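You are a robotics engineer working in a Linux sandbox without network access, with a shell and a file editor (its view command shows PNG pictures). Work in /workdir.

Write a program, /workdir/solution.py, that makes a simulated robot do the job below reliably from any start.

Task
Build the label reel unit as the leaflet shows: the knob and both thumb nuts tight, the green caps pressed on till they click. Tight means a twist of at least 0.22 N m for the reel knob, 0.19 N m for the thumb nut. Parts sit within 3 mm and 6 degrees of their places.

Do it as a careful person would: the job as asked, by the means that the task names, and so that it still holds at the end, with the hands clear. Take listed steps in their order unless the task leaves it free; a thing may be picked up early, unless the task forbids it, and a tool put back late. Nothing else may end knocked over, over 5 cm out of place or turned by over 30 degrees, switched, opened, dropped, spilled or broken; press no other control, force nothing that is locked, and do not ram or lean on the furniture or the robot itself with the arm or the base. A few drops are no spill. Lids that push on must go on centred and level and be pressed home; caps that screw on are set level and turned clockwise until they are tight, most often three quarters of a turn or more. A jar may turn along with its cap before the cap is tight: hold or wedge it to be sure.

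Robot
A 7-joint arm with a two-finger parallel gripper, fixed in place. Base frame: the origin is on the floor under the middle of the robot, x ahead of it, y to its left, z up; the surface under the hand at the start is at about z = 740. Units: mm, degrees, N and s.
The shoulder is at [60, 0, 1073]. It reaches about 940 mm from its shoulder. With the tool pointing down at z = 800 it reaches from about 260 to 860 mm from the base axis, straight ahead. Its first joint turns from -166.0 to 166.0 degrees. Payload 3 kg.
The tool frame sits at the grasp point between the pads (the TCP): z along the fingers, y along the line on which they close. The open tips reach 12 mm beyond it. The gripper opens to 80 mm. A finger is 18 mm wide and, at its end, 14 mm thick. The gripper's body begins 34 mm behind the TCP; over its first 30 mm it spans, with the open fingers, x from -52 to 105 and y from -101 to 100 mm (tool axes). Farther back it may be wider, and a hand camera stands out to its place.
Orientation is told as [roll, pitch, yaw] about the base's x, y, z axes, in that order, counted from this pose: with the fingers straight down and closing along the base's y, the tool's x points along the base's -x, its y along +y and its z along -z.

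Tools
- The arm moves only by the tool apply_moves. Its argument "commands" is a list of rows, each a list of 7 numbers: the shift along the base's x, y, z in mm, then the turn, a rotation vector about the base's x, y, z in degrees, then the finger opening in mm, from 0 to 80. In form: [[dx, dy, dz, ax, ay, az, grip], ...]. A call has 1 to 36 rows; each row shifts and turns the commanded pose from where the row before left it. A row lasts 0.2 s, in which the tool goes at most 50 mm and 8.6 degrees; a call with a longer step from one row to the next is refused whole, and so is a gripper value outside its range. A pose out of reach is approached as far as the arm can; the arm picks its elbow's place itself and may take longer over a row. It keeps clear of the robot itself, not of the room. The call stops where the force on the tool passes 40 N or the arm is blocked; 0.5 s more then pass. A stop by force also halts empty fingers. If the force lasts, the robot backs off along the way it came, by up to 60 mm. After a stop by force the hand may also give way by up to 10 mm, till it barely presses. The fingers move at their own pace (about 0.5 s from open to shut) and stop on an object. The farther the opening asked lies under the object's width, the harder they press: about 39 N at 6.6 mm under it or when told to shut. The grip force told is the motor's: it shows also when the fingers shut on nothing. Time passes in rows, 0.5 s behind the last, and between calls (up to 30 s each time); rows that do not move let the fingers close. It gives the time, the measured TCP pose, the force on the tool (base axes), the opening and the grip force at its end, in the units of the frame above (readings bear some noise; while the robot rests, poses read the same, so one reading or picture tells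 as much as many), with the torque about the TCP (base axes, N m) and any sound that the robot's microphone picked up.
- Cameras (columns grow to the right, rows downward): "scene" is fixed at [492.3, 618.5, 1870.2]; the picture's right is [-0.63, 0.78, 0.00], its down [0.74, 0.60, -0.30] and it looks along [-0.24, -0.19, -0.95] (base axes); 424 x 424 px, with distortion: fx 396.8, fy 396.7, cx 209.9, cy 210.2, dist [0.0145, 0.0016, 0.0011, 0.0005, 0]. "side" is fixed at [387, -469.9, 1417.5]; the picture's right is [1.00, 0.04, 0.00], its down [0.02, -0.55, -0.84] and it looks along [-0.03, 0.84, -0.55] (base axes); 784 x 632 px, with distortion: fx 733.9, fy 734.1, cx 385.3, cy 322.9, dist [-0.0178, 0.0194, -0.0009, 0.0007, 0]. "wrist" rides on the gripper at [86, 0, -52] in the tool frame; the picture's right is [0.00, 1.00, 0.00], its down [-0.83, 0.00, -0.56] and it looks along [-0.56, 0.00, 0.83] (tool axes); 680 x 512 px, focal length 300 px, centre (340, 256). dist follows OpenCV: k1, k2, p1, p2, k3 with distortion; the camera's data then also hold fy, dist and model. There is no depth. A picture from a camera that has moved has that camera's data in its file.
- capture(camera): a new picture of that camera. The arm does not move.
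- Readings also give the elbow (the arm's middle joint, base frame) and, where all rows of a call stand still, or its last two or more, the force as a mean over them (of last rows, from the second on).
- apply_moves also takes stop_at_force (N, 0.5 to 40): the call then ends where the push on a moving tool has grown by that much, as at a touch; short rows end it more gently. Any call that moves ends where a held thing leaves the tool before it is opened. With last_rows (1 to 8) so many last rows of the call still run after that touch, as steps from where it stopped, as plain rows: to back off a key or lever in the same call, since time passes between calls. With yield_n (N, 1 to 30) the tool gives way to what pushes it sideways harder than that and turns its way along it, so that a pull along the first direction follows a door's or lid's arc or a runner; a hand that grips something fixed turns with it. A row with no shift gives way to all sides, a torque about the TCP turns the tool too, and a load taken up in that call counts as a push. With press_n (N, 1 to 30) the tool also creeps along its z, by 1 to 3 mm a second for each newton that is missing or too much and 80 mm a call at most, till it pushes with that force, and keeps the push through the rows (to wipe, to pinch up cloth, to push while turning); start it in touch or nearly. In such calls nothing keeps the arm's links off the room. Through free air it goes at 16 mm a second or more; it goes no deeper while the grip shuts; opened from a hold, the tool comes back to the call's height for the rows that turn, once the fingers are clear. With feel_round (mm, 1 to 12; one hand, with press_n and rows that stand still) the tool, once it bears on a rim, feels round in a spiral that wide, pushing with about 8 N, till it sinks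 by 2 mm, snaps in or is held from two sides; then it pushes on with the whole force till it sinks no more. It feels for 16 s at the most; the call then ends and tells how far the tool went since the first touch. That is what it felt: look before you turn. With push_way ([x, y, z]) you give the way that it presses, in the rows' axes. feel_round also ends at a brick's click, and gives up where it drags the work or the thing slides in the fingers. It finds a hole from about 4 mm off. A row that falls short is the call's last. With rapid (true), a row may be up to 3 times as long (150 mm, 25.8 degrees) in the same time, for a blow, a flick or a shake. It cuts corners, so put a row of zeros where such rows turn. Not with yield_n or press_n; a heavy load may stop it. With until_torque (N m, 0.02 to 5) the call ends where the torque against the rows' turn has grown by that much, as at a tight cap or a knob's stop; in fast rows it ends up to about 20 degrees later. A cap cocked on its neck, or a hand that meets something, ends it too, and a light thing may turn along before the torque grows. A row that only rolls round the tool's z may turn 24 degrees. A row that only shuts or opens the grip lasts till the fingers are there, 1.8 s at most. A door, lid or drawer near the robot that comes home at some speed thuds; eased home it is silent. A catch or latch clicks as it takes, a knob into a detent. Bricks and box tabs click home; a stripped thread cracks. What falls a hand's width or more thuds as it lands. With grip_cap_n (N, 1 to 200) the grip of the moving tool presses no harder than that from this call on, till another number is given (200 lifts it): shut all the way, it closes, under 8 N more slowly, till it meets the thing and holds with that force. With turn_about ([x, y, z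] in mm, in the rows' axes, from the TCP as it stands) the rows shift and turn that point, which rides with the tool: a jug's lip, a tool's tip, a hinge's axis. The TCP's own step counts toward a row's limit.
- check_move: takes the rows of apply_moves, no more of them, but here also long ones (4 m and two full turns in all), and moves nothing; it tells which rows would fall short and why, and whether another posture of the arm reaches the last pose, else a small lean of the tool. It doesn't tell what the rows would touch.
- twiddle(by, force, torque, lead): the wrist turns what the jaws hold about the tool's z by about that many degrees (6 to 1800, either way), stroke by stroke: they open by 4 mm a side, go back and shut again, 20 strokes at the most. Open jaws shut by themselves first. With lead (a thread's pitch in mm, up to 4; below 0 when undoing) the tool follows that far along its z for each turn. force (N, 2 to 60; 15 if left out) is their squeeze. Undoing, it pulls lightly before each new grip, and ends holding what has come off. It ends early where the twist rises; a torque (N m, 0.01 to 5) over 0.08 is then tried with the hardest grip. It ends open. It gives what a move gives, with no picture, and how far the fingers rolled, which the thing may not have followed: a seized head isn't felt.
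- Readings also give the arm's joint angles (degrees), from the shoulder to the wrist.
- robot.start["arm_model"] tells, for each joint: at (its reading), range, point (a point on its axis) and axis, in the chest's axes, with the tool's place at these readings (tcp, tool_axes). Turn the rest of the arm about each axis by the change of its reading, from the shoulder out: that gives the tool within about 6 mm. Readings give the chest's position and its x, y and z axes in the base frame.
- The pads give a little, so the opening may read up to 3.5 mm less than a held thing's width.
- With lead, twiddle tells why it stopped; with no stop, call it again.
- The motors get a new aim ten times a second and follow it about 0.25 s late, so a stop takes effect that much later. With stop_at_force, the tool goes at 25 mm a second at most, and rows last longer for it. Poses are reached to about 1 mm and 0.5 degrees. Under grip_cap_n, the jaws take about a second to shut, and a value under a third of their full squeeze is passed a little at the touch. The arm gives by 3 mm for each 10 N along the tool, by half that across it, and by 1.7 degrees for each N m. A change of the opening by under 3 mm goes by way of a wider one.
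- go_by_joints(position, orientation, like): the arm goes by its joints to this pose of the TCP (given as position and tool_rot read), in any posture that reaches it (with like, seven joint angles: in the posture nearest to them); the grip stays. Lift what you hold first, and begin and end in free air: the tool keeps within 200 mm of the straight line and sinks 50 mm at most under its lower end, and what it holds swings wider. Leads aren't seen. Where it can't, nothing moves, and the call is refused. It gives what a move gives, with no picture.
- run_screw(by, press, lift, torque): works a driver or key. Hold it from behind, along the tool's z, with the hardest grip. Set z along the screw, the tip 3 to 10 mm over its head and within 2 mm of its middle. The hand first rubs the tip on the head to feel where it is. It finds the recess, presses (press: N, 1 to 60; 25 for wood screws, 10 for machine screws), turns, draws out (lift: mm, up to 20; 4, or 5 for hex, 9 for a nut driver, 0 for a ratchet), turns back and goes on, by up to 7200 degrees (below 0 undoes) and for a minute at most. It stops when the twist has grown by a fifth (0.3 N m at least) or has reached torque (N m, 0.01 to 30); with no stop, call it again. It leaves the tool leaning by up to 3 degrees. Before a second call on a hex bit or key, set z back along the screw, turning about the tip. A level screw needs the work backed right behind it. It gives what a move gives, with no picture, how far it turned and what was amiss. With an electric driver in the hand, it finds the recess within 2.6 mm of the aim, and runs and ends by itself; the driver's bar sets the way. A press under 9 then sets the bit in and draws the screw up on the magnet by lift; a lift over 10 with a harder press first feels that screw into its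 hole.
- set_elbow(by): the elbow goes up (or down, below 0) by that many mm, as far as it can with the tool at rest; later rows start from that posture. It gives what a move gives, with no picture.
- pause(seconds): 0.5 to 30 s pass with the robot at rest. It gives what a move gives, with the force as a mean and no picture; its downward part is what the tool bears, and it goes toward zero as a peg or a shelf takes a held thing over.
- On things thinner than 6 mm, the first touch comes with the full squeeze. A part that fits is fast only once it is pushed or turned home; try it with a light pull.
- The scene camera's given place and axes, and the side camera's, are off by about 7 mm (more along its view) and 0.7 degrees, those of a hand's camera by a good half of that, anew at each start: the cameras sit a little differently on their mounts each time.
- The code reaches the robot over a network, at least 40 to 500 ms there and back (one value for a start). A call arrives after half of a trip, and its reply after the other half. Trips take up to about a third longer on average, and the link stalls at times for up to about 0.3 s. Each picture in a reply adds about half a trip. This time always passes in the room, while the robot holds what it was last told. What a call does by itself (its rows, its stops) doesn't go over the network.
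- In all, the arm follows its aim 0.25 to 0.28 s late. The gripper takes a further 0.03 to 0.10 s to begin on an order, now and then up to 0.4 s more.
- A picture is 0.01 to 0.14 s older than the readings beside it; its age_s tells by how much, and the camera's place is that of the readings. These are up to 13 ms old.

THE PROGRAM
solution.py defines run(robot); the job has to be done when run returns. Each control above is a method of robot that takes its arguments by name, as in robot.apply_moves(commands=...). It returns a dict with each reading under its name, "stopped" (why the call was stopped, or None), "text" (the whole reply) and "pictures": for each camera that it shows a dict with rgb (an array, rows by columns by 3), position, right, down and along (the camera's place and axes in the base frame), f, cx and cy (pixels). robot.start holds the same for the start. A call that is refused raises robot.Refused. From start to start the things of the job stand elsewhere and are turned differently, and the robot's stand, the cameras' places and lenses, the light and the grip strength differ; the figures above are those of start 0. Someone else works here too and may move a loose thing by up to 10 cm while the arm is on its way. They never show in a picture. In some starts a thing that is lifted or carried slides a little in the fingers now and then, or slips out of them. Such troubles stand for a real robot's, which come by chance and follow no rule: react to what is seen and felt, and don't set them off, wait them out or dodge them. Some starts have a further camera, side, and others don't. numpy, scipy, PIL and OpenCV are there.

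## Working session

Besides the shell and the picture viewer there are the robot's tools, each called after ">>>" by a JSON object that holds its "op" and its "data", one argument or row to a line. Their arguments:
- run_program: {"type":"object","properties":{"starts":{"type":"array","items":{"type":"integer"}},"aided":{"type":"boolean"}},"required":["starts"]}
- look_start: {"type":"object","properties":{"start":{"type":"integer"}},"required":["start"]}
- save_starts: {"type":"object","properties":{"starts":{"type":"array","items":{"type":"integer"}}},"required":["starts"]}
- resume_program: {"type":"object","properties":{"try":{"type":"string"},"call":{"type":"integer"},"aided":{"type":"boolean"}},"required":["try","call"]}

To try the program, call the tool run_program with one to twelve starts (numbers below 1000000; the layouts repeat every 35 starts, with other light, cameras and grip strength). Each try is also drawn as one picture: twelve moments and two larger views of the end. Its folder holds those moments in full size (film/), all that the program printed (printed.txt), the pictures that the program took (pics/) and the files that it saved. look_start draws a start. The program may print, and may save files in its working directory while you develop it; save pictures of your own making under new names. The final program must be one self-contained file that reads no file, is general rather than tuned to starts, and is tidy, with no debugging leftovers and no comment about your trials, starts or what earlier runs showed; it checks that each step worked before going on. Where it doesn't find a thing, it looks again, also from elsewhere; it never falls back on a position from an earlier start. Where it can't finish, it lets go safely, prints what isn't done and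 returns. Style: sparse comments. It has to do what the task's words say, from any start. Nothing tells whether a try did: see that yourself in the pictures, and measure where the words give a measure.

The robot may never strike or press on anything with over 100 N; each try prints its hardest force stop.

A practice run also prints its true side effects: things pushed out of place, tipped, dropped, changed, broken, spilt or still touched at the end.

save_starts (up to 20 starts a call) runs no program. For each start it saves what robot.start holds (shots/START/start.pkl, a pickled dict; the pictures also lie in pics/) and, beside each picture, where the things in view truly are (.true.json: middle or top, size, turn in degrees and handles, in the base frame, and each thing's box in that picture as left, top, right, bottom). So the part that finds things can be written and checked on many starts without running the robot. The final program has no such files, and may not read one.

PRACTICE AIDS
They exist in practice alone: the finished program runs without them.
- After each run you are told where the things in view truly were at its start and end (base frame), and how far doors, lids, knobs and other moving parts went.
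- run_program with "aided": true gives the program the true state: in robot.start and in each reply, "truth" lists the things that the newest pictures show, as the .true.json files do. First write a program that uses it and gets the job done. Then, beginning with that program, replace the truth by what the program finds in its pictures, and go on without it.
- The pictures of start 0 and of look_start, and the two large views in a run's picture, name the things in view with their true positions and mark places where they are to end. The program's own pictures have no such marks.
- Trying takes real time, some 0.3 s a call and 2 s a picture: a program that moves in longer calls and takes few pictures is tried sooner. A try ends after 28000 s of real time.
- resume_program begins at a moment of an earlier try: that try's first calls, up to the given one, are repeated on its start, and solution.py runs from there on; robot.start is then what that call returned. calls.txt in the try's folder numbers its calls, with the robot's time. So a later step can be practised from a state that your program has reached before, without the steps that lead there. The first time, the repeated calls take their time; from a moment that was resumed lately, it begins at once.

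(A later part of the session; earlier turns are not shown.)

View /workdir/dev/t.png

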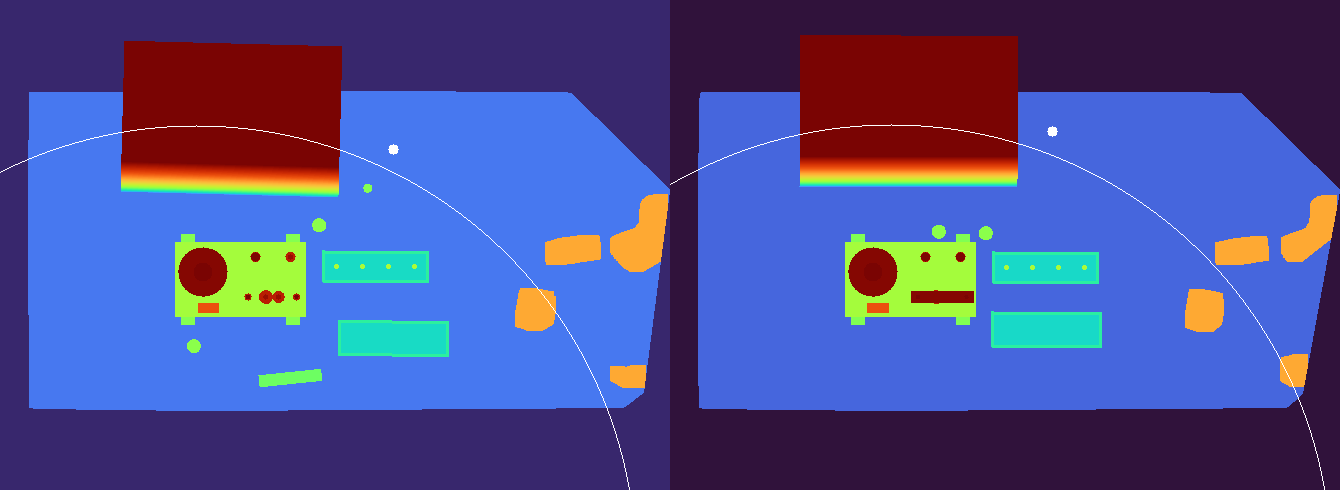

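```bash
cd /workdir; wc -l dev/src/*.py; diff -r dev/src_031 dev/src
```

```text
   118 dev/src/00_head.py
   141 dev/src/10_view.py
   106 dev/src/20_plate.py
   209 dev/src/30_arm.py
   231 dev/src/40_parts.py
   267 dev/src/50_bench.py
   240 dev/src/55_grasp.py
   387 dev/src/60_worker.py
   321 dev/src/70_build.py
  2020 total
diff -r dev/src_031/00_head.py dev/src/00_head.py
41a42,49
> class OutOfReach(Trouble):
>     """The hand can neither grip the part nor push it."""
> 
>     def __init__(self, part):
>         super().__init__(f"the hand cannot get at the {part.kind.name}")
>         self.part = part
> 
> 
diff -r dev/src_031/40_parts.py dev/src/40_parts.py
151,152c151,152
<     def __init__(self, kind, frame):
<         self.kind, self.frame = kind, frame
---
>     def __init__(self, kind, frame, grip_offset=0):
>         self.kind, self.frame, self.grip_offset = kind, frame, grip_offset
diff -r dev/src_031/55_grasp.py dev/src/55_grasp.py
19a20,32
> def by_hold(work_out):
>     """Makes a function of the hold keep its answers for holds that are much the same."""
>     answers = {}
> 
>     def answer(held):
>         key = (*np.round(30 * held.axes[:, 2]), round(held.axes[1, 1]), *np.round(held.origin / 2))
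>         if key not in answers:
>             answers[key] = work_out(held)
>         return answers[key]
> 
>     return answer
> 
> 
94c107,109
<         offsets = (0,) if not cramped else np.arange(-52, 53, 13) if kind is BAR else (0, 3.5, -3.5, 7, -7)
---
>         offsets = {part.grip_offset, -part.grip_offset}
>         if cramped:
>             offsets = np.arange(-52, 53, 13) if kind is BAR else (0, 3.5, -3.5, 7, -7)
110,111c125,126
<             costs = extra + abs(offset) / (8 if kind is BAR else 1.5) + skews / 1.5 + np.abs(angles[:, 1]) / 6
<             costs += np.abs(self.arm.roll(poses)) / 60
---
>             costs = extra + skews / 1.5 + np.abs(angles[:, 1]) / 6 + np.abs(self.arm.roll(poses)) / 60
>             costs += abs(abs(offset) - part.grip_offset) / (8 if kind is BAR else 1.5)
170c185
<                     grasp = self.plan(Part(kind, frame), suits, relief, thorough=False)
---
>                     grasp = self.plan(Part(kind, frame, part.grip_offset), suits, relief, thorough=False)
204a220,240
> 
>     def sweep(self, bench, part, relief, held):
>         """How to push a far part nearer with the side of the held bar: (starting pose, way, length), or None."""
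>         arm, pitch = self.arm, pose_for(held, np.zeros(3), 0.0)[4]
>         skin, floor = part.frame.outward(part.kind.skin), bench.floor(part.middle[None])[0]
>         tip = max(held.outward([(-46, 0, 0), (46, 0, 0)]), key=np.linalg.norm)
>         nearest, best = arm.radius(part.middle) - 25, None
>         for yaw, side in itertools.product(np.arange(0, 360, 5.0), (-1, 1)):
>             axes = hand_axes(yaw, pitch)
>             way = side * axes[:, 1]
>             back = ((part.middle - skin) @ way).max() + 19
>             pose = hand_pose([*(part.middle - back * way)[:2], floor + 3] - axes @ tip, yaw, pitch)
>             swept = np.concatenate([skin, hand_frame(pose).carry(held).outward(BAR.skin)])
>             for length in range(0, 121, 15) if arm.stretch(raised(pose, pose[2] + 30)) < 0 else ():
>                 step, moved = length * way, pose + [*(length * way), 0, 0, 0]
>                 free = (relief.under(swept + step, 4) < floor + 1).all() and bench.covers(part.middle + step + 30 * way)
>                 if not (free and arm.reaches(moved) and self.room(relief, moved, 22) >= 4):
>                     break
>                 if arm.radius(part.middle + step) < nearest:
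>                     nearest, best = arm.radius(part.middle + step), (pose, way, length)
>         return best
diff -r dev/src_031/60_worker.py dev/src/60_worker.py
214c214
<                 part.failed_grasps, part.doubts, self.taken_at = [], 0, pose.copy()
---
>                 part.failed_grasps, part.doubts, part.fitted, self.taken_at = [], 0, False, pose.copy()
334c334
<             raise Trouble(f"the hand cannot get at the {part.kind.name}")
---
>             raise OutOfReach(part)
348a349,374
> 
>     def rake(self, part, bar):
>         """Draws a part from beyond the arm's reach, with the bar for a stick."""
>         relief = self.bench.relief(part, bar)
>         sweep = by_hold(lambda held: held.axes[1, 1] > 0.9 and held.origin[2] > 35
>                         and self.planner.sweep(self.bench, part, relief, held))
>         ends = (hand_frame(hand_pose([52 * np.sign(pitch), 0, 17], 0, pitch)) for pitch in (-30, 40))
>         if not any(sweep(in_hand(Part(BAR, level_frame(0, 0, 0, 0)), hand)) for hand in ends):
>             raise OutOfReach(part)
>         try:
>             if bar.fitted:
>                 self.fetch(bar, any_hold)
>             bar.grip_offset = 52
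>             if self.part is bar:
>                 self.set_down(sweep)
>             self.fetch(bar, sweep)
>             self.travel(sweep(self.held)[0] + [0, 0, 30, 0, 0, 0])
>             self.check_hold()
>             if sweep(self.held):
>                 self.push(part, *sweep(self.held))
>         except Slipped:
>             self.lose()
>         except Trouble as trouble:
>             print(f"The {part.kind.name} was not drawn nearer: {trouble}.")
>         bar.grip_offset = 0
>         self.back_off()
diff -r dev/src_031/70_build.py dev/src/70_build.py
30a31,37
>     def __init__(self, robot):
>         super().__init__(robot)
>         self.seated = {}
> 
>     def left(self):
>         return [seat for seat in STEPS if seat not in self.seated or not self.seated[seat].fitted]
> 
60c67,68
<         relief, verdicts = self.bench.relief(part), {}
---
>         relief = self.bench.relief(part)
>         approach = by_hold(lambda held: self.approach(seat, held, relief))
66,69c74
<             key = (round(pitch / 2), *np.round(held.origin / 2))
<             if key not in verdicts:
<                 verdicts[key] = self.approach(seat, held, relief) is not None
<             return verdicts[key]
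---
>             return approach(held) is not None
244c249
<         """The loose part for this seat that is easiest to take."""
---
>         """The loose part for this seat that is easiest to take; one that may need the bar for a rake goes first."""
246a252
>         parts = [part for part in parts if part.kind is NUT and self.arm.radius(part.middle) > 860] or parts
284a291
>         self.seated[seat] = part
286a294,305
>     def build(self):
>         bar, rakes = next(part for part in self.bench.parts if part.kind is BAR), 0
>         while self.left():
>             try:
>                 self.fit(self.left()[0])
>             except OutOfReach as trouble:
>                 rakes += 1
>                 if rakes > 4 or trouble.part is bar or any(seat.kind is NUT for seat in self.seated):
>                     raise
>                 log("== rake")  #dev
>                 self.rake(trouble.part, bar)
> 
290c309
<     builder, done = Builder(robot), 0
---
>     builder = Builder(robot)
295,297c314
<         for seat in STEPS:
<             builder.fit(seat)
<             done += 1
---
>         builder.build()
302c319
<         print(f"Stopped: {trouble}. Not done: " + ", ".join(seat.kind.name for seat in STEPS[done:]))
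---
>         print(f"Stopped: {trouble}. Not done: " + ", ".join(seat.kind.name for seat in builder.left()))
```

```bash
cd /workdir; cat dev/t_rake.py; cat dev/t_plan.py; cat dev/x9.py; cat dev/devlog.py; cat dev/build.py; cat dev/sum.sh
```

```text
exec(open('/workdir/dev/t_plan.py').read().split("if __name__")[0])
def trial(w,b,part):
    bar=next(p for p in b.parts if p.kind is BAR); rel=b.relief(part,bar); t=time.time()
    sweep=by_hold(lambda held: held.axes[1,1]>.9 and held.origin[2]>35 and w.planner.sweep(b,part,rel,held))
    def say(s): return s and f'pitch {s[0][4]:.0f} roll {w.arm.roll(s[0]):.0f} len {s[2]} r {w.arm.radius(part.middle):.0f}->{w.arm.radius(part.middle+s[1]*s[2]):.0f}'
    print('part',b.plate.inward(part.middle))
    for p in (-30,40):
        h=in_hand(Part(BAR,level_frame(0,0,0,0)),hand_frame(hand_pose([52*np.sign(p),0,17],0,p))); print(' ideal',h.origin,say(sweep(h)),round(time.time()-t,1))
    if bar.fitted:
        g=w.planner.plan(bar,any_hold,b.relief(bar)); held=in_hand(bar,hand_frame(g.pose)); print(' off',g)
        bar.grip_offset=52; w.arm.width=22; w.arm.aim=w.arm.hand=hand_frame(g.pose); p,bar.frame=w.planner.parking(b,bar,held,sweep); print(' park',b.plate.inward(p[:3]),round(time.time()-t,1))
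    bar.grip_offset=52
    for k in range(3):
        g=w.planner.plan(bar,sweep,b.relief(bar)); held=in_hand(bar,hand_frame(g.pose)); print(' grasp',round(g.cost,1),g.pose,held.origin,say(sweep(held)),round(time.time()-t,1))
        if sweep(held): break
        w.arm.width=22; w.arm.aim=w.arm.hand=hand_frame(g.pose); p,bar.frame=w.planner.parking(b,bar,held,sweep); print(' park',b.plate.inward(p[:3]),round(time.time()-t,1))
    bar.grip_offset=0; w.arm.width=22; w.arm.aim=w.arm.hand=hand_frame(sweep(held)[0]); p,f=w.planner.parking(b,bar,held,is_level); print(' back',b.plate.inward(p[:3]),p[3:],round(time.time()-t,1))
w,b=mk('031_start130',360); part=[p for p in b.parts if p.kind is CAP and not p.fitted][0]; part.frame=level_frame(928.5,308.6,740,0); trial(w,b,part)
w,b=mk('031_start136',420); part=max((p for p in b.parts if p.kind is NUT),key=lambda p:p.middle[0]); part.frame=NUT.resting(np.array([903,386,740.]),turn('z',117)@turn('x',90)); trial(w,b,part)
exec(open('/workdir/dev/dbg.py').read())
import pickle
def mk(name,call):
    r=Run(name); b=r.at(call)
    class R: start=pickle.load(open(f"/workdir/shots/{int(name.split('start')[1])%35}/start.pkl",'rb'))
    w=Builder(R); w.bench=b; _ARM[0]=None; return w,b
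if __name__=='__main__':
  for c in (37,352):
   w,b=mk('015_start4',c); seat=STEPS[12]; part=w.choose(seat); t=time.time()
   print(w.planner.plan(part,w.suits(seat,part),b.relief(part)),time.time()-t)
   print(b.plate.inward(part.middle)); s=w.planner.shove(b,part,w.suits(seat,part)); print(s and (b.plate.inward(s[0][:3]),s[0][3]-b.plate.yaw,s[0][4],s[1]@b.plate.axes,s[2]),time.time()-t)
  w,b=mk('015_start1',37)
  for seat in STEPS:
    part=w.choose(seat); t=time.time(); kind=seat.kind; su=w.suits(seat,part); g=w.planner.plan(part,su,b.relief(part)); out=f'{kind.name:16} {g.cost:.1f} {time.time()-t:.1f}s'
    for lean,h in ((90,'x'),(90,'y'),(180,'x'),(38,'x')):
        if h=='y' and kind is not SENSOR or lean==38 and kind not in (KNOB,NUT) or lean==180 and kind.two_way or kind is FLANGE: continue
        p=Part(kind,kind.resting(b.plate.outward([-20,-170,-20]),turn('z',30)@turn(h,lean))); t=time.time(); rel=b.relief(*b.parts)
        g=w.planner.plan(p,su,rel)
        if g.pose is None: out+=f' | {lean} none'; continue
        held=in_hand(p,hand_frame(g.pose)); c,pi,hh=landing(kind,held); ax=hand_axes(0,pi)
        out+=f' | {lean}{h} c{g.cost:.0f} p{g.pose[4]:.0f}>{pi:.0f} lean{angle_between(ax@held.axes[:,2],UP):.0f} drop{hh+(held.outward(kind.corners)@ax[2]).min():.1f} {time.time()-t:.1f}s'
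    print(out); part.fitted=True; part.frame=w.frame(seat,seat.height)
def bar_truth(w,part):
    w.look_at(part.middle,380); t=[t for t in w.arm.truth if t['name'].endswith('bar')]
    log('  BAR',repr([(np.round(w.bench.plate.inward(x['centre'])).tolist(),x.get('tilt')) for x in t])); return t[0] if t else None
def on_edge(w,part,drop):
    arm=w.arm; b=w.bench
    w.fetch(part,is_level); rel=b.relief(part)
    spots=b.plate.outward(ground_grid((-260,-110),(445,60),15.,-PLATE_HEIGHT).reshape(-1,3)); spots=spots[abs(arm.radius(spots)-560)<130]
    spot=spots[np.argmin(sum((rel.under(spots,m)>b.z+1)*1.+(rel.under(spots,m)>b.z+30) for m in range(30,120,10)))]
    pose=hand_pose(spot+125*UP,arm.azimuth(spot),0); w.travel(pose)
    w.move(arm.line(arm.aim,Frame(arm.aim.origin,arm.aim.axes@turn('x',drop)),10)); arm.shift(-22*UP,4,stop_at_force=6)
    w.part=w.held=arm.held_width=None; arm.set_grip(arm.width+16); back=-arm.aim.axes[:,2]*[1,1,0]
    arm.read(w.robot.apply_moves(commands=[[*map(float,70*back),0,0,0,arm.grip]],rapid=True),adopt=True)
    arm.shift(70*UP); w.move(arm.line(arm.aim,Frame(arm.aim.origin,hand_axes(pose[3],0)),10))
    part.frame=level_frame(*spot,0)
def run(robot):
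    w=Builder(Counted(robot)); rng=np.random.default_rng(int(np.asarray(robot.start['pictures']['wrist']['rgb']).sum()))
    try:
        w.survey(); snapshot(w); part=w.choose(STEPS[12]); edge=False
        while w.arm.reply['t']<430:
          try:
            if edge: log('== tip'); w.fetch(part,any_hold); w.set_down(is_level)
            else: drop=rng.choice([80,90,100]); log('== edge',drop); on_edge(w,part,drop)
            t=bar_truth(w,part); edge=abs(t.get('tilt',0)-90)<20; part.doubtful=edge or abs(wrap(t.get('tilt',0),180))>3
            part.frame=BAR.about(np.array(t['centre']),turn('z',t['yaw']))
          except Slipped: w.lose()
    except Exception: log(traceback.format_exc())
import pickle,time,traceback
_LOG=[None]; _ARM=[None]; _CALLS=[0]
def _f(x):
    if isinstance(x,(np.ndarray,list,tuple)) and len(x) and not isinstance(x[0],str): return '['+' '.join(f'{v:.1f}' for v in np.ravel(x))+']'
    if isinstance(x,(float,np.floating)): return f'{x:.2f}'
    return str(x)
def log(*a):
    if _LOG[0] is None: _LOG[0]=open('log.txt','w')
    print(f'{_CALLS[0]}|{_ARM[0].reply["t"]:.0f}|{time.process_time():.0f}' if _ARM[0] else '',*map(_f,a),file=_LOG[0],flush=True)
def state(job,tag):
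    r=job.arm.reply
    known=('stopped','text','t','position','tool_rot','force','moment','width','finger_force','joint angles','elbow','chest position','chest axes','pictures','mean force','truth',"joints allow a turn about the tool's z of",'stops so far')
    log(tag,'tcp',job.bench.plate.inward(job.arm.hand.origin),'F',job.arm.force,'Mz',r['moment'][2],'w',r['width'],r['finger_force'],(r['stopped'] or '')[:70],*[f'{k}:{r[k]}'[:200] for k in r if k not in known and not k.startswith('stopped in')])
class Counted:
    def __init__(s,robot): s._r=robot; s.start=robot.start; s.Refused=robot.Refused
    def __getattr__(s,n):
        f=getattr(s._r,n)
        def g(**k):
            _CALLS[0]+=1; return f(**k)
        return g
_VIEWS=[]
def keep(view):
    _VIEWS.append((_CALLS[0],view.hand.origin,view.hand.axes,view.opening))
    pickle.dump(_VIEWS,open('hands.pkl','wb'))
def snapshot(job):
    b=job.bench
    pickle.dump(dict(plate=(b.plate.origin,b.plate.axes),mount=job.arm.mount,colour=b.colour,heights=b.fixed.heights.astype(np.float16),top=b.top,bare=b.bare.astype(np.float16),
      parts=[(p.kind.name,p.frame.origin,p.frame.axes,p.fitted) for p in b.parts]),open(f'state{_CALLS[0]}.pkl','wb'))
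_HOLDS=[]
def keep_hold(kind,held):
    _HOLDS.append((_CALLS[0],kind.name,held.origin.copy(),held.axes.copy())); pickle.dump(_HOLDS,open('holds.pkl','wb'))
def told(arm,kind,frame):
    ts=[t for t in (getattr(arm,'truth',None) or []) if t['name'].endswith(kind.name)]
    if not ts: return ''
    t=min(ts,key=lambda t:np.linalg.norm(frame.outward(kind.middle)-t['centre']))
    return f"TRUE err {_f(frame.outward(kind.middle)-t['centre'])} tilt {t.get('tilt')} vs {angle_between(frame.axes[:,2],UP):.0f}"
import sys,glob
final='final' in sys.argv
src=[open(f).read().rstrip('\n')+'\n' for f in sorted(glob.glob('/workdir/dev/src/*.py'))]
if final: src=[''.join(l for l in s.splitlines(True) if not l.rstrip().endswith('#dev')) for s in src]; extra=[]
else: extra=[open('/workdir/dev/'+f).read() for f in ['devlog.py']+sys.argv[1:]]
open('/workdir/solution.py','w').write('\n\n'.join(src+extra))
#!/bin/bash
for d in /workdir/runs/$1*; do echo "### $(basename $d) $(cat $d/printed.txt | cut -c1-200)"; grep -E "aside|TROUBLE|SLIPPED|MISSED|SLID|NOT THERE|gone\?|push|neighbour|examined|wring|ALL DONE|set down|quick|Error|limit|crack|thud|pop" $d/log.txt | sed -E 's/(wring [0-9.]+) .*\| ([0-9.]+).*/\1 grip \2/' | cut -c1-${W:-125}; done
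```

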